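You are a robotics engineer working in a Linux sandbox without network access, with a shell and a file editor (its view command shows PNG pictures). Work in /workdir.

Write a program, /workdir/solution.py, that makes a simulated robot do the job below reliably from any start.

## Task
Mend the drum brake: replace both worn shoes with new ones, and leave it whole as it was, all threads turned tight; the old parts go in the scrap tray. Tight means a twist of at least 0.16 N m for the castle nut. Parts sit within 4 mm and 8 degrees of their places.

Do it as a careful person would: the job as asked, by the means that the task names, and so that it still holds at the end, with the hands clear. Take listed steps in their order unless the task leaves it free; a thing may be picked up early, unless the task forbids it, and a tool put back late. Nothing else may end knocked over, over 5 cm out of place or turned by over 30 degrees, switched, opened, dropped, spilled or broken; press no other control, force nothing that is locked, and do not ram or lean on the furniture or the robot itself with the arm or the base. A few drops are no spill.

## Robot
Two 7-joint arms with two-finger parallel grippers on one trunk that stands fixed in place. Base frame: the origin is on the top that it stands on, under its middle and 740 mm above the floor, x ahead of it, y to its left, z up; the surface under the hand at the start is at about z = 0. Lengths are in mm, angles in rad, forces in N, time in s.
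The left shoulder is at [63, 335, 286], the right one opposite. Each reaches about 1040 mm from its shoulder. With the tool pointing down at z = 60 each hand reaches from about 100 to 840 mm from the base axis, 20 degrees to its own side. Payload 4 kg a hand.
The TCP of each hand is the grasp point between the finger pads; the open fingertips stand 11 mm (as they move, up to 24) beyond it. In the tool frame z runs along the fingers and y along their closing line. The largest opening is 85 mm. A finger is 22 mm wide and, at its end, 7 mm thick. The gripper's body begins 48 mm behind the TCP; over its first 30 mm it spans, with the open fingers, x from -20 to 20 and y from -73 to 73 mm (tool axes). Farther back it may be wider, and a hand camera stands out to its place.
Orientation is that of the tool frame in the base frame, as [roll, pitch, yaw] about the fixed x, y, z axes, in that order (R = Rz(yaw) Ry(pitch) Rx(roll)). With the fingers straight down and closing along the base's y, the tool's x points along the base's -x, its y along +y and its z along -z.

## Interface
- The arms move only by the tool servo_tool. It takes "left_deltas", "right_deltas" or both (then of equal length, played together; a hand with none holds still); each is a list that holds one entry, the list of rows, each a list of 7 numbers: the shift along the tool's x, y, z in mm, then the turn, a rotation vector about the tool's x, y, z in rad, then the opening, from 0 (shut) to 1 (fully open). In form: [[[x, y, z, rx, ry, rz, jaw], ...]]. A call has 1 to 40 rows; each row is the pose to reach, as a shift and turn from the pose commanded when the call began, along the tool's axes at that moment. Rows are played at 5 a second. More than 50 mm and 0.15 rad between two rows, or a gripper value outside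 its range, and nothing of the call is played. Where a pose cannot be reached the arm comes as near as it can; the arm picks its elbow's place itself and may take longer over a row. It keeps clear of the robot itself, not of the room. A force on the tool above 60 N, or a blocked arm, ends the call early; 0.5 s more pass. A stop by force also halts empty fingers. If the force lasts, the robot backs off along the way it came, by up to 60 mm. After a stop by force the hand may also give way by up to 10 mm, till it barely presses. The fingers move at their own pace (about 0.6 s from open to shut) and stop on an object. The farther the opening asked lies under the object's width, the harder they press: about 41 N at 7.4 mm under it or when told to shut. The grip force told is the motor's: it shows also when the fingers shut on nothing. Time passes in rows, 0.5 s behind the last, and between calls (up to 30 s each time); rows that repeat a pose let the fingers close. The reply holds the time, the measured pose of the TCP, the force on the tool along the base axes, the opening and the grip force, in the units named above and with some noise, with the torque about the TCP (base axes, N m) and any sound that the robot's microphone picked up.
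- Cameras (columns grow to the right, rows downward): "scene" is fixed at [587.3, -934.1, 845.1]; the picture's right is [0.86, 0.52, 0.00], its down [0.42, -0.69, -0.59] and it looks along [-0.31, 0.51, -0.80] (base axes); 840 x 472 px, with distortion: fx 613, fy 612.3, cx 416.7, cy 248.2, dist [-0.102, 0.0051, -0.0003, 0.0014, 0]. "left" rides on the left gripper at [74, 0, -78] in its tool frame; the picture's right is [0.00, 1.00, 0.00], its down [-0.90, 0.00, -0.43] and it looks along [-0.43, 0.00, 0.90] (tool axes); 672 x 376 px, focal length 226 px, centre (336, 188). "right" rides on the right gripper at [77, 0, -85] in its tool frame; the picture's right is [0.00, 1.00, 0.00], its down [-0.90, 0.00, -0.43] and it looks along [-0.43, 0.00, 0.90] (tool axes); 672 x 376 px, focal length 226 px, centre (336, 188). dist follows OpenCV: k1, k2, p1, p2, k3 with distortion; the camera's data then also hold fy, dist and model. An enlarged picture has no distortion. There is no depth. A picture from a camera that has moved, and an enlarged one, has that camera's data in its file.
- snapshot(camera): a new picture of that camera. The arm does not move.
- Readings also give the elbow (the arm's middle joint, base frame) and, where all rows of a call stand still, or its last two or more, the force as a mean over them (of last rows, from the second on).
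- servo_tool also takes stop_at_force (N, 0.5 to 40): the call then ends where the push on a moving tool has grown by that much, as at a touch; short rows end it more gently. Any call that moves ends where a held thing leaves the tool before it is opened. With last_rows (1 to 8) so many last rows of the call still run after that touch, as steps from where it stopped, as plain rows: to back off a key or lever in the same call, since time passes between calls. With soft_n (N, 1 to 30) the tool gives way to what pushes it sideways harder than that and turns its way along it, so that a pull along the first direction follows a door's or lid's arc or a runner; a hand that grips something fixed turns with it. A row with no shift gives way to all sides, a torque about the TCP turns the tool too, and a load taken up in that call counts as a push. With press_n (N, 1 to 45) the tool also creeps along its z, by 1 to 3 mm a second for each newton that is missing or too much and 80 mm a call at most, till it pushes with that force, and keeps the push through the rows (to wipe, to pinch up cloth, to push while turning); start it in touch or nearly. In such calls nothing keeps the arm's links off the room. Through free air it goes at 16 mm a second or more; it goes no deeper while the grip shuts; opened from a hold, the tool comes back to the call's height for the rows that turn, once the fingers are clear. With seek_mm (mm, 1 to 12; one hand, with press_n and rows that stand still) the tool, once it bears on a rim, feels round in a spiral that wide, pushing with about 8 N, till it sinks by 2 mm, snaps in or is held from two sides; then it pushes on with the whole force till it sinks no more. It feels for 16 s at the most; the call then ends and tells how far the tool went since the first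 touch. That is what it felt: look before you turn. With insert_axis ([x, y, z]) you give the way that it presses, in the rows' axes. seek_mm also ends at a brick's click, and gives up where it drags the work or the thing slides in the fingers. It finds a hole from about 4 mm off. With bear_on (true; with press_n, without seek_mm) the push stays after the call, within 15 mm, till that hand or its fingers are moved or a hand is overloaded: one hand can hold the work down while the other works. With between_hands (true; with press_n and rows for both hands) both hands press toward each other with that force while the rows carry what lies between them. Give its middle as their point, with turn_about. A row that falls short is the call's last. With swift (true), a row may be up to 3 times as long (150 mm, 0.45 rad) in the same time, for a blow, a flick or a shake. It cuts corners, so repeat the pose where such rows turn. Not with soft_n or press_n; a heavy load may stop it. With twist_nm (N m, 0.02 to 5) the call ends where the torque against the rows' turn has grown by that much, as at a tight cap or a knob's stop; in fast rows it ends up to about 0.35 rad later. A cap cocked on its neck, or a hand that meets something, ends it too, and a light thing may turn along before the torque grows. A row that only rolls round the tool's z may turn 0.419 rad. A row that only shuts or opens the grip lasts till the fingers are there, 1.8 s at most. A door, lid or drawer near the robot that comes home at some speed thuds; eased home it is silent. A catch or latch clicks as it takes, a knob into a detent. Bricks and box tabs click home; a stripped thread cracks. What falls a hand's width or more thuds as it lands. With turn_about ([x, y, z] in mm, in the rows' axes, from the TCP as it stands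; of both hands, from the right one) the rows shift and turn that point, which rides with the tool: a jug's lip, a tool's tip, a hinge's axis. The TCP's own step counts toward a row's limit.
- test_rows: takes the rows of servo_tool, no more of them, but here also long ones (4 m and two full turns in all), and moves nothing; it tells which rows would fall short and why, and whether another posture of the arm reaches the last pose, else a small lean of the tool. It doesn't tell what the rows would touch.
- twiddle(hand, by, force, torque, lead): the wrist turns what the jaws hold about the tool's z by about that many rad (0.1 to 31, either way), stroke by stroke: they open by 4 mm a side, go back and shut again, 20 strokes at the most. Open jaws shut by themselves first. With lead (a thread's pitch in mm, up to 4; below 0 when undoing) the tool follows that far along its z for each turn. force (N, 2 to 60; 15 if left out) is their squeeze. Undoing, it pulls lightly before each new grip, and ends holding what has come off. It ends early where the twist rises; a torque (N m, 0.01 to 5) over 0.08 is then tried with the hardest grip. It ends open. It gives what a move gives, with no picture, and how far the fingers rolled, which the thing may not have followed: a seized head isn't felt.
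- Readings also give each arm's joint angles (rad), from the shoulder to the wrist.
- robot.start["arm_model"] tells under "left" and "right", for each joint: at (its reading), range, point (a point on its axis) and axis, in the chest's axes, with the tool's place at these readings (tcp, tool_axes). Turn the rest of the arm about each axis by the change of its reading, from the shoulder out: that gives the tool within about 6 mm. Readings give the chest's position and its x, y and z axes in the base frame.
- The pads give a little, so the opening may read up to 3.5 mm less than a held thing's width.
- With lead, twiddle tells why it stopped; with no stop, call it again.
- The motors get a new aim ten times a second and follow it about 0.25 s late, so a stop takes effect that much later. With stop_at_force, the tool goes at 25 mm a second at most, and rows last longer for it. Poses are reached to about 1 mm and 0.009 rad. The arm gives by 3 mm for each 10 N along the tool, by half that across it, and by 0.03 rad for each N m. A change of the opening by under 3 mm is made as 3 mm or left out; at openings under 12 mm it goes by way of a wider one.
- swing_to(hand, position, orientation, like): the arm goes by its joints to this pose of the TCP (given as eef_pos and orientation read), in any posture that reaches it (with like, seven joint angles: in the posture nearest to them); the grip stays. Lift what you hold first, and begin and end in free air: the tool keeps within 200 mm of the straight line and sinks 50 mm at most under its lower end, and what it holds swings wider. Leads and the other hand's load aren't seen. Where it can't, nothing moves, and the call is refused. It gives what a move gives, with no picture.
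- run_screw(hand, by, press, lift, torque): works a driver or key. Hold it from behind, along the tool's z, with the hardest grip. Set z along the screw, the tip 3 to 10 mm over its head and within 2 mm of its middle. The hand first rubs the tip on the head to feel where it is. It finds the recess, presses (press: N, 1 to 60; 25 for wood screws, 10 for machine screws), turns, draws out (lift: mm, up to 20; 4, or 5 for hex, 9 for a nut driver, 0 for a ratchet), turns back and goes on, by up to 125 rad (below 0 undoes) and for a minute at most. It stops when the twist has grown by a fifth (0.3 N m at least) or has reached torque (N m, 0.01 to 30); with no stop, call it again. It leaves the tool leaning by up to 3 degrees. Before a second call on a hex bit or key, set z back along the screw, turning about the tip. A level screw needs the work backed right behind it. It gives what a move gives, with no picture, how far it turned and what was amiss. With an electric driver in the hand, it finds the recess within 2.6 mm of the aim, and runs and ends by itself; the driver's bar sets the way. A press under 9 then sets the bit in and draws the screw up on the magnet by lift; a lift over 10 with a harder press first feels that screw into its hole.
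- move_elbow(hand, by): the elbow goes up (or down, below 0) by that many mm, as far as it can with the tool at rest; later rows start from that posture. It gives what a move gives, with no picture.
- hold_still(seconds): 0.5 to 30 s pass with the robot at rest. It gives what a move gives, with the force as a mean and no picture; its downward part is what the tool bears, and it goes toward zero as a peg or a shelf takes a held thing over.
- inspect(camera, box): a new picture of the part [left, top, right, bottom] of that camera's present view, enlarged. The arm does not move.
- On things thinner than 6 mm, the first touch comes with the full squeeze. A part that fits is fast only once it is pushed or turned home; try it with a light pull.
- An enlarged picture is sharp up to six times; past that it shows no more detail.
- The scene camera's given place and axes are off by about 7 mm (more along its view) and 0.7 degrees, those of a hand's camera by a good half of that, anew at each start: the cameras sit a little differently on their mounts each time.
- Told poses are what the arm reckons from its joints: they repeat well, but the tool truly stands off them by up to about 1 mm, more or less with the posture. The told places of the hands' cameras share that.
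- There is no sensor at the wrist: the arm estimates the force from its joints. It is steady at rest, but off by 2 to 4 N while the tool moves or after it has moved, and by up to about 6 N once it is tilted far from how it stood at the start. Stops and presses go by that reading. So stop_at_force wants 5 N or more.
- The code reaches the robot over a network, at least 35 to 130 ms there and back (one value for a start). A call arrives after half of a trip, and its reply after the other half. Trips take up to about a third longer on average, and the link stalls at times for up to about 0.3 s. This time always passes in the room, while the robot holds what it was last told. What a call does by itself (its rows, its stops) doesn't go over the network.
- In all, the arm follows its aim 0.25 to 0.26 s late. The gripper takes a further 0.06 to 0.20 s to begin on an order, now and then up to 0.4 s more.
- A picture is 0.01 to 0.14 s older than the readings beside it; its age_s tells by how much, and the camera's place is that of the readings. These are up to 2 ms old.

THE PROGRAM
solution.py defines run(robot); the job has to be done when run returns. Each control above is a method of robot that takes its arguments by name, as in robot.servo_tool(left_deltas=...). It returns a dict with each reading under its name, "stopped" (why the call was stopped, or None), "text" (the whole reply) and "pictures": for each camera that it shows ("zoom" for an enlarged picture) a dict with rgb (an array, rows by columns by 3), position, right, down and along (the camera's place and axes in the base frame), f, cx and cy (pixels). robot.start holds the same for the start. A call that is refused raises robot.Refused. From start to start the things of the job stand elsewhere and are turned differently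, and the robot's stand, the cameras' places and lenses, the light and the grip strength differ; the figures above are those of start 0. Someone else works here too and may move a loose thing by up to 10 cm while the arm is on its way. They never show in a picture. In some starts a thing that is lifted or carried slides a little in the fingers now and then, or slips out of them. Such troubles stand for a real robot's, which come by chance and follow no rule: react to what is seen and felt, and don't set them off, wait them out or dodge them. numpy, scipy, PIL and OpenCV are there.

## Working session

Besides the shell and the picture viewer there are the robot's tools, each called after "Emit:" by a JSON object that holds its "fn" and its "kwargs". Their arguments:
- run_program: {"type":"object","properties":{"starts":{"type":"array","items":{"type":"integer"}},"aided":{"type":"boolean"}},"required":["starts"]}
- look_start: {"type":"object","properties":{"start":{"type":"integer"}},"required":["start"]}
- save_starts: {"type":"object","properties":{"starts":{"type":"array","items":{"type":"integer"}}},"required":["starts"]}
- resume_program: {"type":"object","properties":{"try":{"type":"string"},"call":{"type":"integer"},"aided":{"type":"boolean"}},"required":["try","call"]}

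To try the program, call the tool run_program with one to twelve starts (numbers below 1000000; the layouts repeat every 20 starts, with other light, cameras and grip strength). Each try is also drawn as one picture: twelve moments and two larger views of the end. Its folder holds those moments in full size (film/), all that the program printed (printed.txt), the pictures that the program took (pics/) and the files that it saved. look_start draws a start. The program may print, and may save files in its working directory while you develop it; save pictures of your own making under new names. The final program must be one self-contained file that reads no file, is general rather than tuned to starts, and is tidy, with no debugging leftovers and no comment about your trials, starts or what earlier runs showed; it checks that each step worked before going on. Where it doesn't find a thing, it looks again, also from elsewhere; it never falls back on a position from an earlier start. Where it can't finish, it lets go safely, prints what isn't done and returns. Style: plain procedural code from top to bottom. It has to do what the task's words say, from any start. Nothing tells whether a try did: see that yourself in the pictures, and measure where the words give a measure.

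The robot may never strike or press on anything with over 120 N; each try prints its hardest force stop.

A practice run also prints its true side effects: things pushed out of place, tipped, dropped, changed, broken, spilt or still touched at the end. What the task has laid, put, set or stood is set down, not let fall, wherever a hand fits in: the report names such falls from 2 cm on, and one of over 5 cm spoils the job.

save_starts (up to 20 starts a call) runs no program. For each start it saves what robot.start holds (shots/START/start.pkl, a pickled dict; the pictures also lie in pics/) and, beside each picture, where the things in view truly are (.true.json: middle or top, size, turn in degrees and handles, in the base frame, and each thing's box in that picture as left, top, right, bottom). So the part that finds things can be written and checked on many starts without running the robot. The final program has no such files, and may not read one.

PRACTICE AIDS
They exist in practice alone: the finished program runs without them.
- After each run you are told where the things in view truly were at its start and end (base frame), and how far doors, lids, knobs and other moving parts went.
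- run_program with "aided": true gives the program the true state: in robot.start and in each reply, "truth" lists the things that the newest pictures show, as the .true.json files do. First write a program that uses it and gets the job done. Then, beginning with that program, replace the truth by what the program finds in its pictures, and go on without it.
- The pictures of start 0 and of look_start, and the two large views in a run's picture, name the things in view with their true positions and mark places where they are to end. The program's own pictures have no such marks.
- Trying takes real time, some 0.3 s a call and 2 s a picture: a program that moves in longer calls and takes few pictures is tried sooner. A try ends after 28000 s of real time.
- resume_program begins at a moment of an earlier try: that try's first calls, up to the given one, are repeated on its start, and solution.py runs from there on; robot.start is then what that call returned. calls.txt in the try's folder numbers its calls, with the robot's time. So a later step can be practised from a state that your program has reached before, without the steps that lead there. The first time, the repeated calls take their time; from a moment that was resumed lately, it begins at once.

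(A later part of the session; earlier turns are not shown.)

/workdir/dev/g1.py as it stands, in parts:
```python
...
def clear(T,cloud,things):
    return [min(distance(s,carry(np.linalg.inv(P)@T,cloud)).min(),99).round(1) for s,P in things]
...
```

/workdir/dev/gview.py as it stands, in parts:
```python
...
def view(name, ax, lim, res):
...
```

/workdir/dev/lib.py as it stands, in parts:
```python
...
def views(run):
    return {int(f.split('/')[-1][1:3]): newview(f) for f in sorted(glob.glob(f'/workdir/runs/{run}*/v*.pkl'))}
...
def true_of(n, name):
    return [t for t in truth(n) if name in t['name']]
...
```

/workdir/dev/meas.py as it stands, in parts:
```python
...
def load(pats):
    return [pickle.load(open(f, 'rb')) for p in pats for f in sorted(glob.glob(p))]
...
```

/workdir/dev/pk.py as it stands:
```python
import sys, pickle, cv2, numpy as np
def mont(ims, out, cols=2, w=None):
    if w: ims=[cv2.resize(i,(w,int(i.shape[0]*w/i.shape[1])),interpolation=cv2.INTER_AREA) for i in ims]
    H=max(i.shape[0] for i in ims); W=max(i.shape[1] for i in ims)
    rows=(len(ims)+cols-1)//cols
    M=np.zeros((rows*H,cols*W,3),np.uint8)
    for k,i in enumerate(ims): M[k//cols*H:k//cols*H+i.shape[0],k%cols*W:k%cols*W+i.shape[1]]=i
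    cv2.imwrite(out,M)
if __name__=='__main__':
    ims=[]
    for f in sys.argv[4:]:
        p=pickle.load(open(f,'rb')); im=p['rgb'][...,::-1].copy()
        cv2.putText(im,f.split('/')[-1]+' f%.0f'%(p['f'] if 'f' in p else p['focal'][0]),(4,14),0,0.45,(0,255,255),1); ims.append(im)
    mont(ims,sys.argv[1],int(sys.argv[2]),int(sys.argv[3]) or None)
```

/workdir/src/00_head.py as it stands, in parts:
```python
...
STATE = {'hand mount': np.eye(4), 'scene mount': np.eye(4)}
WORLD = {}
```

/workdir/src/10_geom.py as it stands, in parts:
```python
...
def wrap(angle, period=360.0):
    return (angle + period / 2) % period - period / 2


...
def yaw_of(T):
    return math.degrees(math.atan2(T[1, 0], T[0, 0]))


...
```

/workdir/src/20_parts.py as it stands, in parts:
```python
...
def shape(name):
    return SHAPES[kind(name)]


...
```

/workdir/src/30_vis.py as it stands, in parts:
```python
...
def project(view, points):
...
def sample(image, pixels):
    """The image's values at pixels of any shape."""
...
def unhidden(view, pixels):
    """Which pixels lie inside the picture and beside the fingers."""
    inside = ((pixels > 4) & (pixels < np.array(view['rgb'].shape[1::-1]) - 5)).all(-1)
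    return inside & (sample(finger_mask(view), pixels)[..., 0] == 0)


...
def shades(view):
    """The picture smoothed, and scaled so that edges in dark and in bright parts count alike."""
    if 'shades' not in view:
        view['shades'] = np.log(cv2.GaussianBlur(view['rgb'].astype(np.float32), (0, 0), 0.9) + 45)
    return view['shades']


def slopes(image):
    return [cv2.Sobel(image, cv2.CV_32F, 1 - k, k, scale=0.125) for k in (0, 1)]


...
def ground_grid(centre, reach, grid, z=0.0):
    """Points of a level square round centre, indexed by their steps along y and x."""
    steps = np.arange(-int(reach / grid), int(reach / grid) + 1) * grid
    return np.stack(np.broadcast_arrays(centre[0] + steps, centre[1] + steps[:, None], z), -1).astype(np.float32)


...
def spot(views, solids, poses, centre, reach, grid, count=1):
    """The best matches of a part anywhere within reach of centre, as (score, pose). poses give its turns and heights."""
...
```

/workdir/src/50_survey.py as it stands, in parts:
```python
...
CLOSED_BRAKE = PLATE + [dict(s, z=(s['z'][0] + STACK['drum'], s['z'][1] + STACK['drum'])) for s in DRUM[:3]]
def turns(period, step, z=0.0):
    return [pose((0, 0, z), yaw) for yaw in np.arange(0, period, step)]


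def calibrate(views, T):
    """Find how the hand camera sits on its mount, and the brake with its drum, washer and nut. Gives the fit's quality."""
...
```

Emit:
{"fn": "run_program", "kwargs": {"starts": [22,24,25,26,27,34,36,38,39,28], "aided": true}}

```text
start 22: the program ran to its end; ended at 39 s after 23 calls; force stops 0; side effects: none; picture: runs/017_start22/film.png
truly, at the start (base frame, mm): new brake shoe middle [272.0, -531.0, 14.0], turned 80.0 degrees; new brake shoe middle [433.0, -507.0, 14.0], turned 26.0 degrees; brake drum middle [297.0, -396.0, 74.0], turned -45.0 degrees; thick brass washer middle [297.0, -396.0, 104.0], turned -45.0 degrees; castle nut middle [297.0, -396.0, 114.0], turned -45.0 degrees; scrap tray top [159.0, -138.0, 4.0], turned -45.0 degrees; leaflet middle [495.0, -94.0, 133.0], turned -48.0 degrees; cork friction disc middle [552.0, -771.0, 28.0], turned -36.0 degrees; cork friction disc middle [658.0, -665.0, 28.0], turned -22.0 degrees
truly, at the end (base frame, mm): new brake shoe middle [272.0, -531.0, 14.0], turned 80.0 degrees; new brake shoe middle [433.0, -507.0, 14.0], turned 26.0 degrees; brake drum middle [297.0, -396.0, 74.0], turned -45.0 degrees; thick brass washer middle [297.0, -396.0, 104.0], turned -45.0 degrees; castle nut middle [297.0, -396.0, 114.0], turned -45.0 degrees; scrap tray top [159.0, -138.0, 4.0], turned -45.0 degrees; leaflet middle [495.0, -94.0, 133.0], turned -48.0 degrees; scrap tray middle [159.0, -138.0, 18.0], turned -45.0 degrees
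start elbow [196.1, -379.2, 681.0] q [ -17.   20.   28.   76.   -9.   87. -135.] twist -144 t 0.0 
above elbow [-19.0, -328.1, 699.1] q [ -6. -11.   9. 112.   2.  79.  -3.] twist -0 t 7.2 
lifted elbow [-19.0, -328.1, 699.1] q [ -6. -11.   9. 112.   2.  79.  -3.] twist -0 t 8.0 
['clock: 8.0', 'right hand out of reach, approached as far as the arm can: row 1']
aim miss [-0.3 -0.4 -0.2]
wide elbow [-73.9, -337.9, 684.8] q [  1. -19.  -4. 118.  -1.  80. 114.] twist 111 t 22.0 
near elbow [91.9, -341.9, 705.0] q [ -11.    5.   10.  129.   -1.   47. -129.] twist -131 t 35.0

start 24: the program ran to its end; ended at 39 s after 23 calls; force stops 0; side effects: none; picture: runs/017_start24/film.png
truly, at the start (base frame, mm): new brake shoe middle [354.0, -598.0, 14.0], turned 43.0 degrees; new brake shoe middle [525.0, -620.0, 14.0], turned -36.0 degrees; brake drum middle [297.0, -396.0, 74.0], turned -45.0 degrees; thick brass washer middle [297.0, -396.0, 104.0], turned -45.0 degrees; castle nut middle [297.0, -396.0, 114.0], turned -45.0 degrees; leaflet middle [519.0, -265.0, 133.0], turned -26.0 degrees; scrap tray middle [159.0, -138.0, 18.0], turned -45.0 degrees
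truly, at the end (base frame, mm): new brake shoe middle [354.0, -598.0, 14.0], turned 43.0 degrees; new brake shoe middle [525.0, -620.0, 14.0], turned -36.0 degrees; brake drum middle [297.0, -396.0, 74.0], turned -45.0 degrees; thick brass washer middle [297.0, -396.0, 104.0], turned -45.0 degrees; castle nut middle [297.0, -396.0, 114.0], turned -45.0 degrees; scrap tray top [159.0, -138.0, 4.0], turned -45.0 degrees; leaflet middle [519.0, -265.0, 133.0], turned -26.0 degrees; scrap tray middle [159.0, -138.0, 18.0], turned -45.0 degrees
start elbow [156.0, -301.0, 694.9] q [  22.   13.   60.   79.  -11.   94. -144.] twist -157 t 0.0 
above elbow [-19.9, -413.9, 690.0] q [ 43. -17.  44. 112.  11.  81. -18.] twist -0 t 7.1 
lifted elbow [-18.9, -379.0, 696.0] q [ 28. -13.  34. 111.   8.  80. -12.] twist -0 t 8.4 
['clock: 8.4', 'right hand out of reach, approached as far as the arm can: row 1']
aim miss [0.2 0.1 0.3]
wide elbow [-53.8, -404.0, 684.0] q [ 31. -19.  16. 119.   5.  80. 102.] twist 112 t 22.3 
near elbow [110.1, -322.0, 704.0] q [  17.    6.   40.  128.   -6.   47. -124.] twist -132 t 35.1

start 25: the program ran to its end; ended at 40 s after 23 calls; force stops 0; side effects: none; picture: runs/017_start25/film.png
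truly, at the start (base frame, mm): new brake shoe middle [422.0, -544.0, 14.0], turned 136.0 degrees; new brake shoe middle [642.0, -477.0, 14.0], turned 163.0 degrees; brake drum middle [297.0, -396.0, 74.0], turned -45.0 degrees; thick brass washer middle [297.0, -396.0, 104.0], turned -45.0 degrees; castle nut middle [297.0, -396.0, 114.0], turned -45.0 degrees; scrap tray top [159.0, -138.0, 4.0], turned -45.0 degrees; leaflet middle [520.0, -175.0, 133.0], turned -54.0 degrees; cork friction disc middle [552.0, -771.0, 28.0], turned -36.0 degrees; cork friction disc middle [658.0, -665.0, 28.0], turned -22.0 degrees
truly, at the end (base frame, mm): new brake shoe middle [422.0, -544.0, 14.0], turned 136.0 degrees; new brake shoe middle [642.0, -477.0, 14.0], turned 163.0 degrees; brake drum middle [297.0, -396.0, 74.0], turned -45.0 degrees; thick brass washer middle [297.0, -396.0, 104.0], turned -45.0 degrees; castle nut middle [297.0, -396.0, 114.0], turned -45.0 degrees; scrap tray top [159.0, -138.0, 4.0], turned -45.0 degrees; leaflet middle [520.0, -175.0, 133.0], turned -54.0 degrees; scrap tray middle [159.0, -138.0, 18.0], turned -45.0 degrees
start elbow [114.0, -335.8, 703.0] q [   1.    7.   35.   97.   -4.   78. -145.] twist -150 t 0.0 
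above elbow [-6.1, -350.9, 701.1] q [ 12. -10.  24. 110.   4.  79.  -5.] twist 1 t 6.7 
lifted elbow [-6.1, -350.9, 701.1] q [ 12. -10.  24. 110.   4.  79.  -5.] twist 0 t 7.6 
['clock: 7.6', 'right hand out of reach, approached as far as the arm can: row 1']
aim miss [-0.2 -0.3 -0.1]
wide elbow [-55.1, -373.1, 688.1] q [ 18. -17.   8. 118.   2.  79. 109.] twist 113 t 21.9 
near elbow [112.9, -330.2, 703.0] q [   7.    7.   29.  127.   -4.   47. -125.] twist -131 t 35.3

start 26: the program ran to its end; ended at 38 s after 26 calls; force stops 0; side effects: none; picture: runs/017_start26/film.png
truly, at the start (base frame, mm): new brake shoe middle [284.0, -545.0, 14.0], turned 26.0 degrees; new brake shoe middle [456.0, -394.0, 14.0], turned -144.0 degrees; brake drum middle [262.0, -361.0, 74.0], turned -45.0 degrees; thick brass washer middle [262.0, -361.0, 104.0], turned -45.0 degrees; castle nut middle [262.0, -361.0, 114.0], turned -45.0 degrees; scrap tray top [124.0, -103.0, 4.0], turned -45.0 degrees; cork friction disc middle [516.0, -735.0, 28.0], turned -36.0 degrees; cork friction disc middle [622.0, -629.0, 28.0], turned -22.0 degrees; leaflet middle [553.0, -177.0, 133.0], turned -39.0 degrees; black spring plate middle [615.0, -834.0, 28.0], turned -37.0 degrees; cork friction disc middle [721.0, -728.0, 28.0], turned -50.0 degrees
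truly, at the end (base frame, mm): new brake shoe middle [284.0, -545.0, 14.0], turned 26.0 degrees; new brake shoe middle [456.0, -394.0, 14.0], turned -144.0 degrees; brake drum middle [262.0, -361.0, 74.0], turned -45.0 degrees; thick brass washer middle [262.0, -361.0, 104.0], turned -45.0 degrees; castle nut middle [262.0, -361.0, 114.0], turned -45.0 degrees; scrap tray top [124.0, -103.0, 4.0], turned -45.0 degrees; leaflet middle [553.0, -177.0, 133.0], turned -39.0 degrees; scrap tray middle [124.0, -103.0, 18.0], turned -45.0 degrees
e': [170.0, 160.0, 35.0], 'yaw': -45.0, 'tilt': 0, 'foot_top_z': [0.0, 35.0]}]}
{'stopped': None, 'text': 'every row is in reach', 'every row is in reach': '', 'truth': [{'name': 'new brake shoe', 'centre': [284.0, -545.0, 14.0], 'size': [57.0, 114.0, 27.0], 'yaw': 26.0, 'tilt': 0, 'foot_top_z': [0.0, 27.0]}, {'name': 'new brake shoe', 'centre': [456.0, -394.0, 14.0], 'size': [57.0, 114.0, 27.0], 'yaw': -144.0, 'tilt': 0, 'foot_top_z': [0.0, 27.0]}, {'name': 'brake drum', 'centre': [262.0, -361.0, 74.0], 'size': [134.0, 134.0, 54.0], 'yaw': -45.0, 'tilt': 0, 'foot_top_z': [47.0, 101.0], 'handles': [[262.0, -361.0, 92.0]]}, {'name': 'thick brass washer', 'centre': [262.0, -361.0, 104.0], 'size': [30.0, 30.0, 6.0], 'yaw': -45.0, 'tilt': 0, 'foot_top_z': [101.0, 107.0]}, {'name': 'castle nut', 'centre': [262.0, -361.0, 114.0], 'size': [24.0, 28.0, 15.0], 'yaw': -45.0, 'tilt': 0, 'foot_top_z': [107.0, 122.0]}, {'name': 'scrap tray', 'top': [124.0, -103.0, 4.0], 'size': [164.0, 154.0], 'yaw': -45.0}, {'name': 'leaflet', 'centre': [553.0, -177.0, 133.0], 'size': [420.0, 193.0, 265.0], 'yaw': -39.0, 'tilt': 0, 'foot_top_z': [0.0, 265.0]}, {'name': 'scrap tray', 'centre': [124.0, -103.0, 18.0], 'size': [170.0, 160.0, 35.0], 'yaw': -45.0,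 'tilt': 0, 'foot_top_z': [0.0, 35.0]}]}
{'stopped': None, 'text': 'every row is in reach', 'every row is in reach': '', 'truth': [{'name': 'new brake shoe', 'centre': [284.0, -545.0, 14.0], 'size': [57.0, 114.0, 27.0], 'yaw': 26.0, 'tilt': 0, 'foot_top_z': [0.0, 27.0]}, {'name': 'new brake shoe', 'centre': [456.0, -394.0, 14.0], 'size': [57.0, 114.0, 27.0], 'yaw': -144.0, 'tilt': 0, 'foot_top_z': [0.0, 27.0]}, {'name': 'brake drum', 'centre': [262.0, -361.0, 74.0], 'size': [134.0, 134.0, 54.0], 'yaw': -45.0, 'tilt': 0, 'foot_top_z': [47.0, 101.0], 'handles': [[262.0, -361.0, 92.0]]}, {'name': 'thick brass washer', 'centre': [262.0, -361.0, 104.0], 'size': [30.0, 30.0, 6.0], 'yaw': -45.0, 'tilt': 0, 'foot_top_z': [101.0, 107.0]}, {'name': 'castle nut', 'centre': [262.0, -361.0, 114.0], 'size': [24.0, 28.0, 15.0], 'yaw': -45.0, 'tilt': 0, 'foot_top_z': [107.0, 122.0]}, {'name': 'scrap tray', 'top': [124.0, -103.0, 4.0], 'size': [164.0, 154.0], 'yaw': -45.0}, {'name': 'leaflet', 'centre': [553.0, -177.0, 133.0], 'size': [420.0, 193.0, 265.0], 'yaw': -39.0, 'tilt': 0, 'foot_top_z': [0.0, 265.0]}, {'name': 'scrap tray', 'centre': [124.0, -103.0, 18.0], 'size': [170.0, 160.0, 35.0], 'yaw': -45.0, 'tilt': 0, 'foot_top_z': [0.0, 35.0]}]}

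start 27: the program ran to its end; ended at 40 s after 23 calls; force stops 0; side effects: none; picture: runs/017_start27/film.png
truly, at the start (base frame, mm): new brake shoe middle [498.0, -555.0, 14.0], turned 100.0 degrees; new brake shoe middle [514.0, -739.0, 14.0], turned -94.0 degrees; brake drum middle [368.0, -467.0, 74.0], turned -45.0 degrees; thick brass washer middle [368.0, -467.0, 104.0], turned -45.0 degrees; castle nut middle [368.0, -467.0, 114.0], turned -45.0 degrees; scrap tray top [230.0, -209.0, 4.0], turned -45.0 degrees; leaflet middle [496.0, -135.0, 133.0], turned -32.0 degrees; scrap tray middle [230.0, -209.0, 18.0], turned -45.0 degrees
truly, at the end (base frame, mm): new brake shoe middle [498.0, -555.0, 14.0], turned 100.0 degrees; new brake shoe middle [514.0, -739.0, 14.0], turned -94.0 degrees; brake drum middle [368.0, -467.0, 74.0], turned -45.0 degrees; thick brass washer middle [368.0, -467.0, 104.0], turned -45.0 degrees; castle nut middle [368.0, -467.0, 114.0], turned -45.0 degrees; scrap tray top [230.0, -209.0, 4.0], turned -45.0 degrees; leaflet middle [496.0, -135.0, 133.0], turned -32.0 degrees; scrap tray middle [230.0, -209.0, 18.0], turned -45.0 degrees
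start elbow [179.9, -360.1, 688.1] q [ -11.   17.   35.   76.   -9.   90. -135.] twist -145 t 0.0 
above elbow [89.8, -343.0, 705.1] q [-13.   4.  12.  98.  -1.  78.   1.] twist -0 t 7.0 
lifted elbow [89.8, -343.0, 705.1] q [-13.   4.  12.  98.  -1.  78.   1.] twist -0 t 7.9 
['clock: 7.9', 'right hand out of reach, approached as far as the arm can: row 1']
aim miss [-0.1 -0.   0. ]
wide elbow [35.1, -324.9, 706.2] q [-23.  -3. -14. 107.  -1.  76. 121.] twist 120 t 22.1 
near elbow [211.1, -324.0, 679.1] q [   5.   20.   41.  112.  -17.   54. -114.] twist -132 t 35.4

start 34: the program ran to its end; ended at 41 s after 23 calls; force stops 0; side effects: none; picture: runs/017_start34/film.png
truly, at the start (base frame, mm): new brake shoe middle [521.0, -630.0, 14.0], turned 124.0 degrees; new brake shoe middle [307.0, -601.0, 14.0], turned -159.0 degrees; brake drum middle [368.0, -467.0, 74.0], turned -45.0 degrees; thick brass washer middle [368.0, -467.0, 104.0], turned -45.0 degrees; castle nut middle [368.0, -467.0, 114.0], turned -45.0 degrees; scrap tray top [230.0, -209.0, 4.0], turned -45.0 degrees; leaflet middle [622.0, -243.0, 133.0], turned -48.0 degrees; scrap tray middle [230.0, -209.0, 18.0], turned -45.0 degrees
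truly, at the end (base frame, mm): new brake shoe middle [521.0, -630.0, 14.0], turned 124.0 degrees; new brake shoe middle [307.0, -601.0, 14.0], turned -159.0 degrees; brake drum middle [368.0, -467.0, 74.0], turned -45.0 degrees; thick brass washer middle [368.0, -467.0, 104.0], turned -45.0 degrees; castle nut middle [368.0, -467.0, 114.0], turned -45.0 degrees; scrap tray top [230.0, -209.0, 4.0], turned -45.0 degrees; leaflet middle [622.0, -243.0, 133.0], turned -48.0 degrees; scrap tray middle [230.0, -209.0, 18.0], turned -45.0 degrees
start elbow [150.1, -323.9, 697.1] q [   8.   12.   42.   82.   -8.   90. -147.] twist -156 t 0.0 
above elbow [93.0, -338.0, 705.1] q [-3.  4. 25. 98. -2. 78.  3.] twist -0 t 7.3 
lifted elbow [93.0, -338.0, 705.1] q [-3.  4. 25. 98. -2. 78.  3.] twist -0 t 8.2 
['clock: 8.2', 'right hand out of reach, approached as far as the arm can: row 1']
aim miss [-0.1 -0.1  0.5]
wide elbow [32.0, -329.0, 706.0] q [-13.  -4.  -3. 108.  -0.  76. 120.] twist 120 t 22.6 
near elbow [234.0, -296.1, 668.0] q [  14.   24.   56.  113.  -24.   56. -106.] twist -132 t 36.3

start 36: the program ran to its end; ended at 40 s after 23 calls; force stops 0; side effects: none; picture: runs/017_start36/film.png
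truly, at the start (base frame, mm): new brake shoe middle [425.0, -336.0, 14.0], turned -178.0 degrees; new brake shoe middle [432.0, -580.0, 14.0], turned -27.0 degrees; brake drum middle [332.0, -431.0, 74.0], turned -45.0 degrees; thick brass washer middle [332.0, -431.0, 104.0], turned -45.0 degrees; castle nut middle [332.0, -431.0, 114.0], turned -45.0 degrees; scrap tray top [194.0, -173.0, 4.0], turned -45.0 degrees; cork friction disc middle [587.0, -806.0, 28.0], turned -36.0 degrees; cork friction disc middle [693.0, -700.0, 28.0], turned -22.0 degrees; leaflet middle [644.0, -259.0, 133.0], turned -49.0 degrees
truly, at the end (base frame, mm): new brake shoe middle [425.0, -336.0, 14.0], turned -178.0 degrees; new brake shoe middle [432.0, -580.0, 14.0], turned -27.0 degrees; brake drum middle [332.0, -431.0, 74.0], turned -45.0 degrees; thick brass washer middle [332.0, -431.0, 104.0], turned -45.0 degrees; castle nut middle [332.0, -431.0, 114.0], turned -45.0 degrees; scrap tray top [194.0, -173.0, 4.0], turned -45.0 degrees; scrap tray middle [194.0, -173.0, 18.0], turned -45.0 degrees; leaflet middle [644.0, -259.0, 133.0], turned -49.0 degrees
start elbow [202.2, -402.9, 674.8] q [ -25.   22.   23.   80.   -8.   80. -132.] twist -140 t 0.0 
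above elbow [35.9, -326.9, 705.9] q [-19.  -3.   2. 106.   0.  78.   0.] twist 0 t 6.5 
lifted elbow [35.9, -326.9, 705.9] q [-19.  -3.   2. 106.   0.  78.   0.] twist 0 t 7.4 
['clock: 7.4', 'right hand out of reach, approached as far as the arm can: row 1']
aim miss [ 0.1 -0.1 -0.3]
wide elbow [-21.0, -297.2, 697.0] q [-26. -12. -18. 114.  -3.  77. 123.] twist 116 t 21.9 
near elbow [141.0, -347.8, 698.1] q [  -9.   11.   18.  121.   -5.   48. -126.] twist -132 t 35.7

start 38: the program ran to its end; ended at 39 s after 23 calls; force stops 0; side effects: none; picture: runs/017_start38/film.png
truly, at the start (base frame, mm): new brake shoe middle [209.0, -502.0, 14.0], turned 38.0 degrees; new brake shoe middle [482.0, -525.0, 14.0], turned -179.0 degrees; brake drum middle [297.0, -396.0, 74.0], turned -45.0 degrees; thick brass washer middle [297.0, -396.0, 104.0], turned -45.0 degrees; castle nut middle [297.0, -396.0, 114.0], turned -45.0 degrees; scrap tray top [159.0, -138.0, 4.0], turned -45.0 degrees; leaflet middle [465.0, -113.0, 133.0], turned -57.0 degrees; cork friction disc middle [552.0, -771.0, 28.0], turned -36.0 degrees
truly, at the end (base frame, mm): new brake shoe middle [209.0, -502.0, 14.0], turned 38.0 degrees; new brake shoe middle [482.0, -525.0, 14.0], turned -179.0 degrees; brake drum middle [297.0, -396.0, 74.0], turned -45.0 degrees; thick brass washer middle [297.0, -396.0, 104.0], turned -45.0 degrees; castle nut middle [297.0, -396.0, 114.0], turned -45.0 degrees; scrap tray top [159.0, -138.0, 4.0], turned -45.0 degrees; leaflet middle [465.0, -113.0, 133.0], turned -57.0 degrees; scrap tray middle [159.0, -138.0, 18.0], turned -45.0 degrees
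start elbow [149.8, -360.2, 696.1] q [ -14.   13.   30.   80.   -6.   89. -136.] twist -143 t 0.0 
above elbow [6.1, -333.0, 703.1] q [ -2.  -8.  13. 109.   2.  78.  -2.] twist -0 t 7.0 
lifted elbow [6.8, -332.7, 703.1] q [ -2.  -8.  13. 109.   2.  78.  -2.] twist -0 t 7.8 
['clock: 7.8', 'right hand out of reach, approached as far as the arm can: row 1']
aim miss [ 0.  -0.2  0.1]
wide elbow [-48.0, -333.9, 692.1] q [ -1. -15.  -3. 116.  -1.  78. 116.] twist 114 t 21.9 
near elbow [120.9, -337.1, 701.9] q [  -1.    8.   21.  125.   -4.   48. -126.] twist -132 t 34.9

start 39: the program ran to its end; ended at 40 s after 23 calls; force stops 0; side effects: none; picture: runs/017_start39/film.png
truly, at the start (base frame, mm): new brake shoe middle [370.0, -529.0, 14.0], turned -66.0 degrees; new brake shoe middle [491.0, -589.0, 14.0], turned 100.0 degrees; brake drum middle [297.0, -396.0, 74.0], turned -45.0 degrees; thick brass washer middle [297.0, -396.0, 104.0], turned -45.0 degrees; castle nut middle [297.0, -396.0, 114.0], turned -45.0 degrees; scrap tray top [159.0, -138.0, 4.0], turned -45.0 degrees; leaflet middle [473.0, -290.0, 133.0], turned -49.0 degrees
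truly, at the end (base frame, mm): new brake shoe middle [370.0, -529.0, 14.0], turned -66.0 degrees; new brake shoe middle [491.0, -589.0, 14.0], turned 100.0 degrees; brake drum middle [297.0, -396.0, 74.0], turned -45.0 degrees; thick brass washer middle [297.0, -396.0, 104.0], turned -45.0 degrees; castle nut middle [297.0, -396.0, 114.0], turned -45.0 degrees; scrap tray top [159.0, -138.0, 4.0], turned -45.0 degrees; leaflet middle [473.0, -290.0, 133.0], turned -49.0 degrees; scrap tray middle [159.0, -138.0, 18.0], turned -45.0 degrees
start elbow [102.9, -338.1, 704.1] q [  -2.    5.   28.   93.   -3.   82. -150.] twist -153 t 0.0 
above elbow [16.0, -340.0, 704.0] q [  6.  -6.  18. 108.   2.  78.  -3.] twist -0 t 7.2 
lifted elbow [16.0, -340.0, 704.0] q [  6.  -6.  18. 108.   2.  78.  -3.] twist -0 t 8.1 
['clock: 8.1', 'right hand out of reach, approached as far as the arm can: row 1']
aim miss [ 0.1  0.2 -0. ]
wide elbow [-39.9, -344.1, 694.1] q [  5. -14.   1. 116.   0.  78. 116.] twist 115 t 22.1 
near elbow [133.9, -323.2, 699.8] q [  11.   10.   34.  124.   -7.   48. -123.] twist -132 t 35.2

start 28: the program ran to its end; ended at 39 s after 23 calls; force stops 0; side effects: none; picture: runs/017_start28/film.png
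truly, at the start (base frame, mm): new brake shoe middle [472.0, -549.0, 14.0], turned -69.0 degrees; new brake shoe middle [311.0, -573.0, 14.0], turned 60.0 degrees; brake drum middle [332.0, -431.0, 74.0], turned -45.0 degrees; thick brass washer middle [332.0, -431.0, 104.0], turned -45.0 degrees; castle nut middle [332.0, -431.0, 114.0], turned -45.0 degrees; scrap tray top [194.0, -173.0, 4.0], turned -45.0 degrees; leaflet middle [554.0, -230.0, 133.0], turned -42.0 degrees; cork friction disc middle [587.0, -806.0, 28.0], turned -36.0 degrees; cork friction disc middle [693.0, -700.0, 28.0], turned -22.0 degrees
truly, at the end (base frame, mm): new brake shoe middle [472.0, -549.0, 14.0], turned -69.0 degrees; new brake shoe middle [311.0, -573.0, 14.0], turned 60.0 degrees; brake drum middle [332.0, -431.0, 74.0], turned -45.0 degrees; thick brass washer middle [332.0, -431.0, 104.0], turned -45.0 degrees; castle nut middle [332.0, -431.0, 114.0], turned -45.0 degrees; scrap tray top [194.0, -173.0, 4.0], turned -45.0 degrees; leaflet middle [554.0, -230.0, 133.0], turned -42.0 degrees; scrap tray middle [194.0, -173.0, 18.0], turned -45.0 degrees
start elbow [203.0, -399.9, 675.9] q [ -24.   22.   25.   79.   -9.   81. -131.] twist -140 t 0.0 
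above elbow [35.1, -327.8, 706.0] q [-18.  -3.   3. 106.   0.  78.   0.] twist -0 t 6.4 
lifted elbow [35.1, -327.8, 706.0] q [-18.  -3.   3. 106.   0.  78.   0.] twist -0 t 7.3 
['clock: 7.3', 'right hand out of reach, approached as far as the arm can: row 1']
aim miss [ 0.1 -0.1 -0.2]
wide elbow [-21.1, -302.1, 698.1] q [-23. -12. -16. 114.  -3.  77. 122.] twist 116 t 21.4 
near elbow [142.0, -345.9, 698.0] q [  -7.   11.   20.  121.   -5.   49. -126.] twist -132 t 34.5
```

```bash
cd /workdir; sed "s/'truth'.*//" runs/017_start26/printed.txt | cut -c1-600; ls runs/017_start26
cat > dev/t5.py <<'E'
from lib import *
SET2=[22,24,25,26,27,28,34,36,38,39]
if __name__=='__main__':
  for n in SET2:
    V=views('017_start%d'%n); wide=[V[k] for k in (1,2,3,4)]; near=[V[k] for k in (6,7,8,9)]
    STATE['hand mount']=np.eye(4); STATE['scene mount']=np.eye(4); WORLD.clear()
    t0=time.time()
    c=np.array(true_of(n%20,'drum')[0]['centre'])*[1,1,0]
    s,T=spot(wide,CLOSED_BRAKE,turns(90,3),c+[5,5,0],40,2)[0]
    q=calibrate(near+wide,T)
    m=STATE['hand mount']
    print(n,'spot %.2f'%s,'q %.2f'%q,'err',(WORLD['brake'][:3,3]-c).round(1),'yaw %.1f'%yaw_of(WORLD['brake']),'drum %.1f nut %.1f'%(wrap(yaw_of(WORLD['drum'])+45,72),wrap(yaw_of(WORLD['nut'])+45,60)),'mount',m[:3,3].round(1),Rotation.from_matrix(m[:3,:3]).as_rotvec(degrees=True).round(2),'%.0fs'%(time.time()-t0))
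    pickle.dump((dict(WORLD),m),open('tmp/cal%d.pkl'%n,'wb'))
E
python3 dev/t5.py
```

```text
start elbow [205.0, -406.0, 672.9] q [ -26.   23.   20.   77.   -8.   82. -134.] twist -142 t 0.0 
above elbow [-42.0, -316.9, 693.9] q [-10. -14.   0. 114.   0.  80.   0.] twist -0 t 6.7 
lifted elbow [-42.0, -316.9, 693.9] q [-10. -14.   0. 114.   0.  80.   0.] twist -0 t 7.5 
['clock: 7.5', 'right hand out of reach, approached as far as the arm can: row 1']
aim miss [ 0.1 -0.3 -0.1]
wide elbow [-101.0, -339.2, 674.1] q [  1. -22.  -8. 120.  -3.  82. 116.] twist 108 t 21.3 
near elbow [69.0, -339.0, 706.0] q [ -21.    2.   -6.  132.    0.   46. -131.] twist -131 t 34.0 
{'stopped': None, 'text': 'right hand would fall short: row 2 (row 2: joint 4 at its end (1 is at the shoulder); short by 51.0 mm and 0.0 rad; no clear posture reaches the last pose from here; it does with the tool turned by [-0.157, 0.209, 0.0] rad about the base axes)', 'right hand would fall short': 'row 2 (row 2: joint 4 at its end (1 is at the shoulder); short by 51.0 mm and 0.0 rad; no clear posture reaches the last pose from here; it does with the tool turned by [-0.157, 0.209, 0.0] rad about the base axes)', 
{'stopped': None, 'text': 'every row is in reach', 'every row is in reach': '', 
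{'stopped': None, 'text': 'every row is in reach', 'every row is in reach': '', 
calls.txt
film
film.png
pics
printed.txt
solution.py
v01wide.pkl
v02wide.pkl
v03wide.pkl
v04wide.pkl
v05scene.pkl
v06near.pkl
v07near.pkl
v08near.pkl
v09near.pkl
22 spot 0.55 q 0.81 err [-0.1  0.2  0. ] yaw 44.7 drum -0.0 nut 0.0 mount [-0.  -1.2  4.4] [-0.32  0.22 -0.21] 3s
24 spot 0.56 q 0.81 err [-0.2  0.4  0. ] yaw 45.0 drum 0.0 nut 0.0 mount [-4.6 -1.1  0.6] [0.08 0.23 0.01] 3s
25 spot 0.56 q 0.67 err [0.3 0.2 0. ] yaw 45.0 drum -0.2 nut -27.6 mount [-1.4 -1.   6.2] [ 0.17  0.32 -0.31] 3s
26 spot 0.37 q 0.69 err [-0.3  0.5 -0. ] yaw 44.9 drum 0.0 nut -23.0 mount [-2.6  3.7  8.5] [-0.11  0.3  -0.18] 3s
27 spot 0.36 q 0.74 err [-0.2  0.5  0. ] yaw 44.8 drum 0.0 nut 22.8 mount [-7.3 -1.   5.6] [-0.25  0.17 -0.04] 3s
28 spot 0.58 q 0.69 err [ 0.9 -0.3  0. ] yaw 44.9 drum 0.1 nut -24.4 mount [-1.9  1.6 -6.6] [-0.12  0.19 -0.45] 3s
34 spot 0.51 q 0.80 err [-0.5  0.4  0. ] yaw 45.0 drum 0.2 nut -0.1 mount [-1.2 -0.1 -5.2] [-0.49  0.13  0.04] 4s
36 spot 0.59 q 0.74 err [-0.5  0.   0. ] yaw 44.9 drum -0.0 nut 27.2 mount [-0.1 -1.4  5.6] [ 0.12 -0.18 -0.05] 3s
38 spot 0.47 q 0.70 err [-0.4 -0.1  0. ] yaw 44.9 drum 0.0 nut -29.7 mount [-0.  -1.4 -0.3] [0.25 0.33 0.02] 4s
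39 spot 0.48 q 0.65 err [-0.8  0.3 -0. ] yaw 45.1 drum 0.1 nut 25.8 mount [-2.4  3.6 -7.2] [ 0.22 -0.14 -0.45] 3s
```

```bash
cd /workdir; cat > dev/t6.py <<'E'
from lib import *
from t5 import SET2
ims=[]
for n in (24,26,38):
    V=views('017_start%d'%n); W,m=pickle.load(open('tmp/cal%d.pkl'%n,'rb')); STATE['hand mount']=m
    P=ground_grid(W['brake'][:3,3],460,3)
    for k in (1,2,3,4,5):
        px=project(V[k],P); im=sample(V[k]['rgb'],px)*unhidden(V[k],px)[...,None]
        ims.append(im[::-1,:,::-1].copy())
mont(ims,'tmp/a.png',5)
E
python3 dev/t6.py
```

```text
(no output)
```

View /workdir/tmp/a.png

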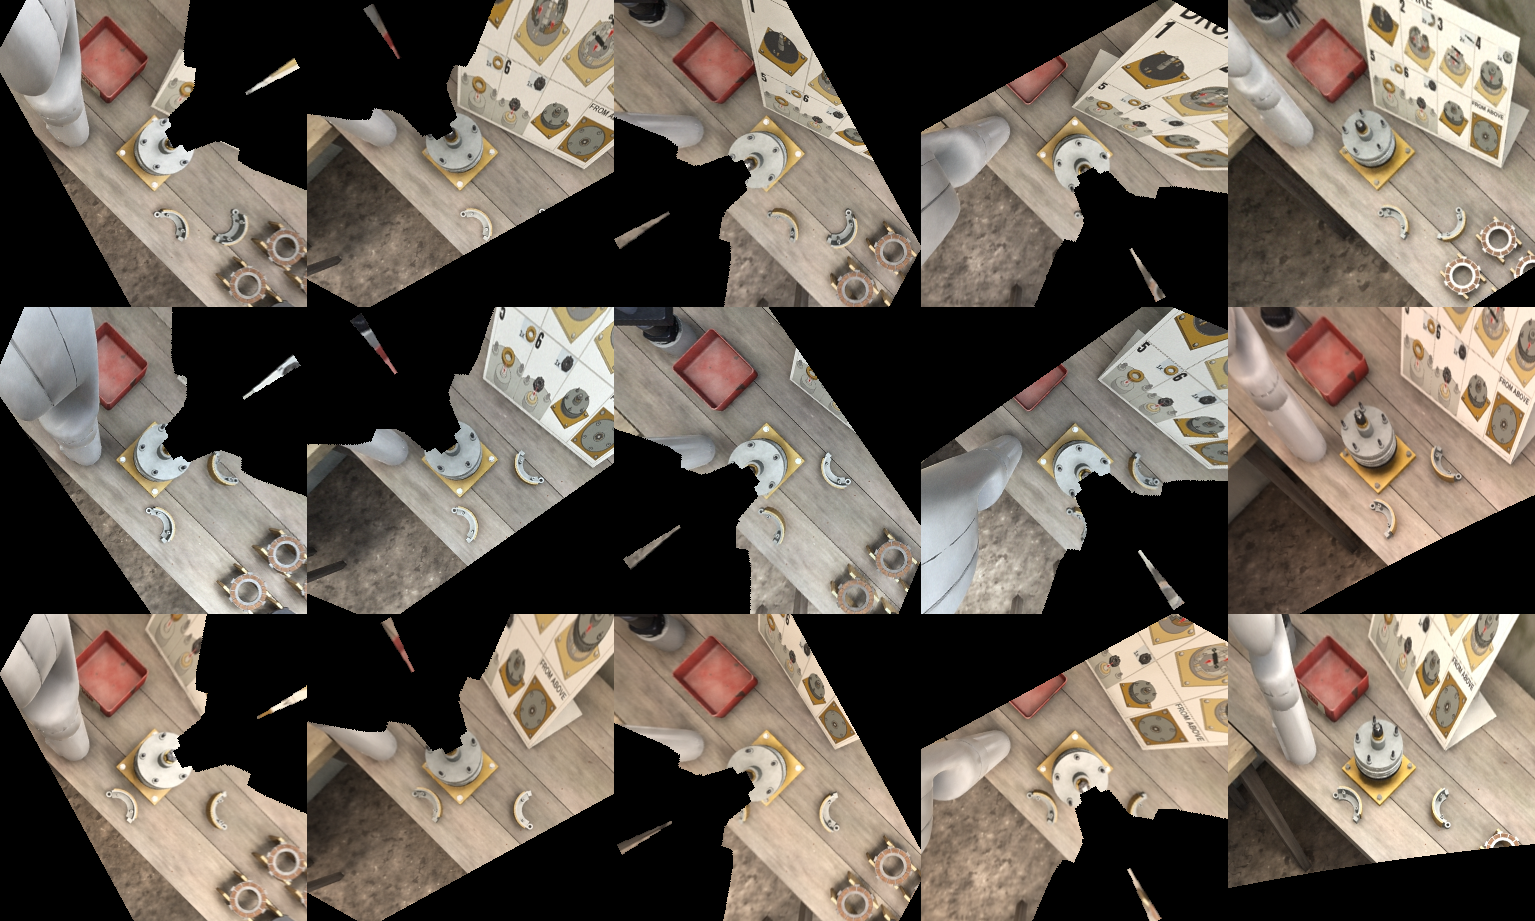

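```bash
cd /workdir; cat > dev/t6.py <<'E'
from lib import *
from t5 import SET2
def bare_in(view, P, seeds):
    px=project(view,P); seen=unhidden(view,px)
    im=sample(cv2.GaussianBlur(view['rgb'],(0,0),0.8),px)
    im=np.log(cv2.medianBlur(im,5).astype(np.float32)+20)
    gx,gy=slopes(im); rough=cv2.blur(np.sqrt((gx*gx+gy*gy).mean(-1)),(3,3))
    smooth=seen&(rough<TH)
    ref=np.median(im[smooth&seeds],0) if (smooth&seeds).sum()>20 else np.zeros(3)
    d=im-ref
    smooth&=(np.abs(d.mean(-1))<0.3)&(np.ptp(d,axis=-1)<0.07)
    smooth=cv2.morphologyEx(smooth.astype(np.uint8),cv2.MORPH_OPEN,cv2.getStructuringElement(cv2.MORPH_ELLIPSE,(9,9)))
    return smooth>0, rough*seen, sample(view['rgb'],px)*seen[...,None]
TH=float(sys.argv[1]) if len(sys.argv)>1 else 0.012
ims=[]
for n in SET2:
    V=views('017_start%d'%n); W,m=pickle.load(open('tmp/cal%d.pkl'%n,'rb')); STATE['hand mount']=m
    c=W['brake'][:3,3]; P=ground_grid(c,460,3); r=np.linalg.norm(P-c,axis=-1); seeds=(r>115)&(r<170)
    R=[bare_in(V[k],P,seeds) for k in (1,2,3,4)]
    bare=np.any([x[0] for x in R],0).astype(np.uint8)
    bare=cv2.morphologyEx(bare,cv2.MORPH_CLOSE,np.ones((5,5),np.uint8))
    _,lab=cv2.connectedComponents(bare); good=np.isin(lab,np.unique(lab[seeds&(bare>0)]))
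    px=project(V[5],P); im=sample(V[5]['rgb'],px)[...,::-1].copy()
    im[good]=im[good]*0.6+np.array([0,100,0]); im[(bare>0)&~good]=im[(bare>0)&~good]*0.6+np.array([100,0,0])
    ims.append(im[::-1].copy())
mont(ims,'tmp/a.png',5)
E
python3 dev/t6.py 0.012
```

```text
(no output)
```

View /workdir/tmp/a.png

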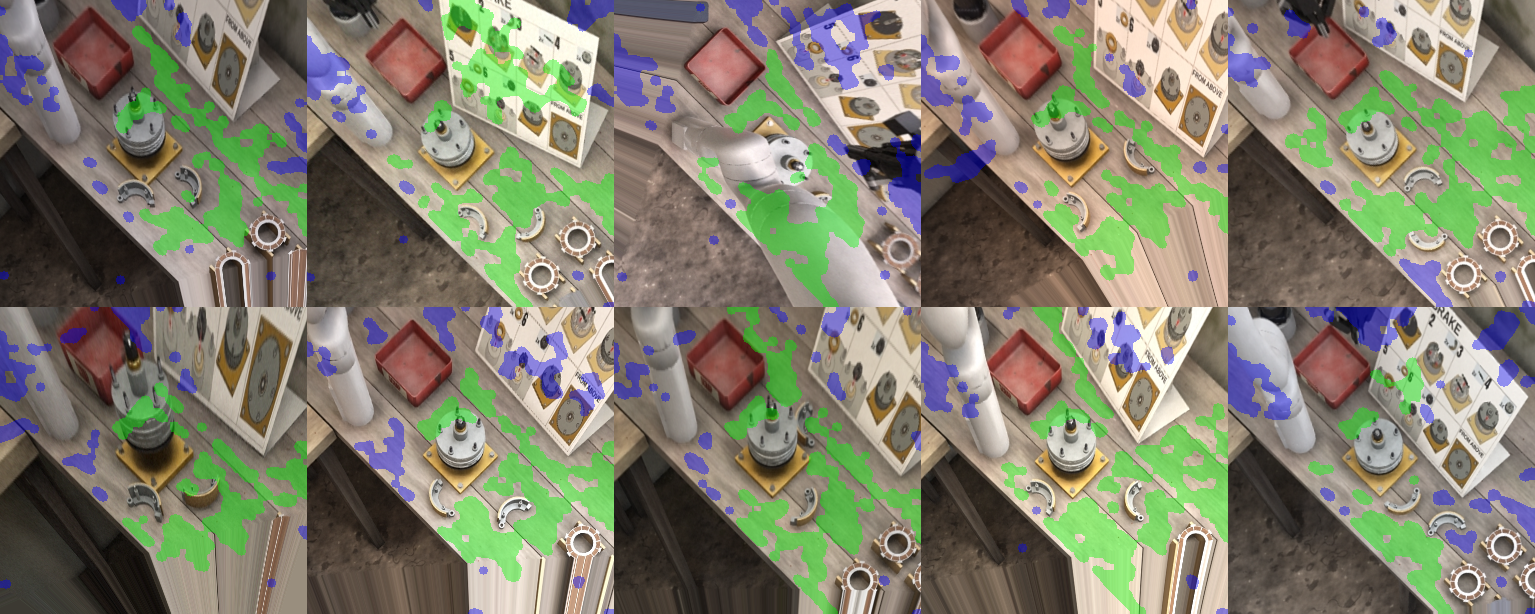

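```bash
cd /workdir; cat > dev/t6.py <<'E'
from lib import *
from t5 import SET2
def grain(view,P):
    px=project(view,P); seen=unhidden(view,px).astype(np.float32)
    im=sample(shades(view).mean(-1),px)[...,0]
    d=cv2.GaussianBlur(im,(0,0),S0)-cv2.GaussianBlur(im,(0,0),S1)
    d=d/np.sqrt(cv2.GaussianBlur(d*d,(0,0),2)+0.003**2)
    return d*seen, seen, sample(view['rgb'],px)*seen[...,None]
S0,S1,WIN=0.6,2.0,7
ims=[]
for n in SET2:
    V=views('017_start%d'%n); W,m=pickle.load(open('tmp/cal%d.pkl'%n,'rb')); STATE['hand mount']=m
    c=W['brake'][:3,3]; P=ground_grid(c,460,2); 
    R=[grain(V[k],P) for k in (1,2,3,4)]
    sm=lambda a: cv2.GaussianBlur(a,(0,0),WIN)
    best=np.zeros(P.shape[:2])
    for (a,sa,_),(b,sb,_) in itertools.combinations(R,2):
        best=np.maximum(best,sm(a*b)/np.sqrt(sm(a*a)*sm(b*b)+1e-3)*sa*sb)
    cnt=sum(r[1] for r in R)
    im=(sum(r[2] for r in R)/np.maximum(cnt,1)[...,None])[...,::-1].astype(np.uint8).copy()
    im[cnt<2]//=2
    im[best>0.55]=im[best>0.55]*0.6+np.array([0,100,0]); k=(best>0.4)&(best<=0.55); im[k]=im[k]*0.6+np.array([100,0,0])
    ims.append(im[::-1].copy())
mont(ims,'tmp/a.png',5,307)
E
python3 dev/t6.py
```

```text
(no output)
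```

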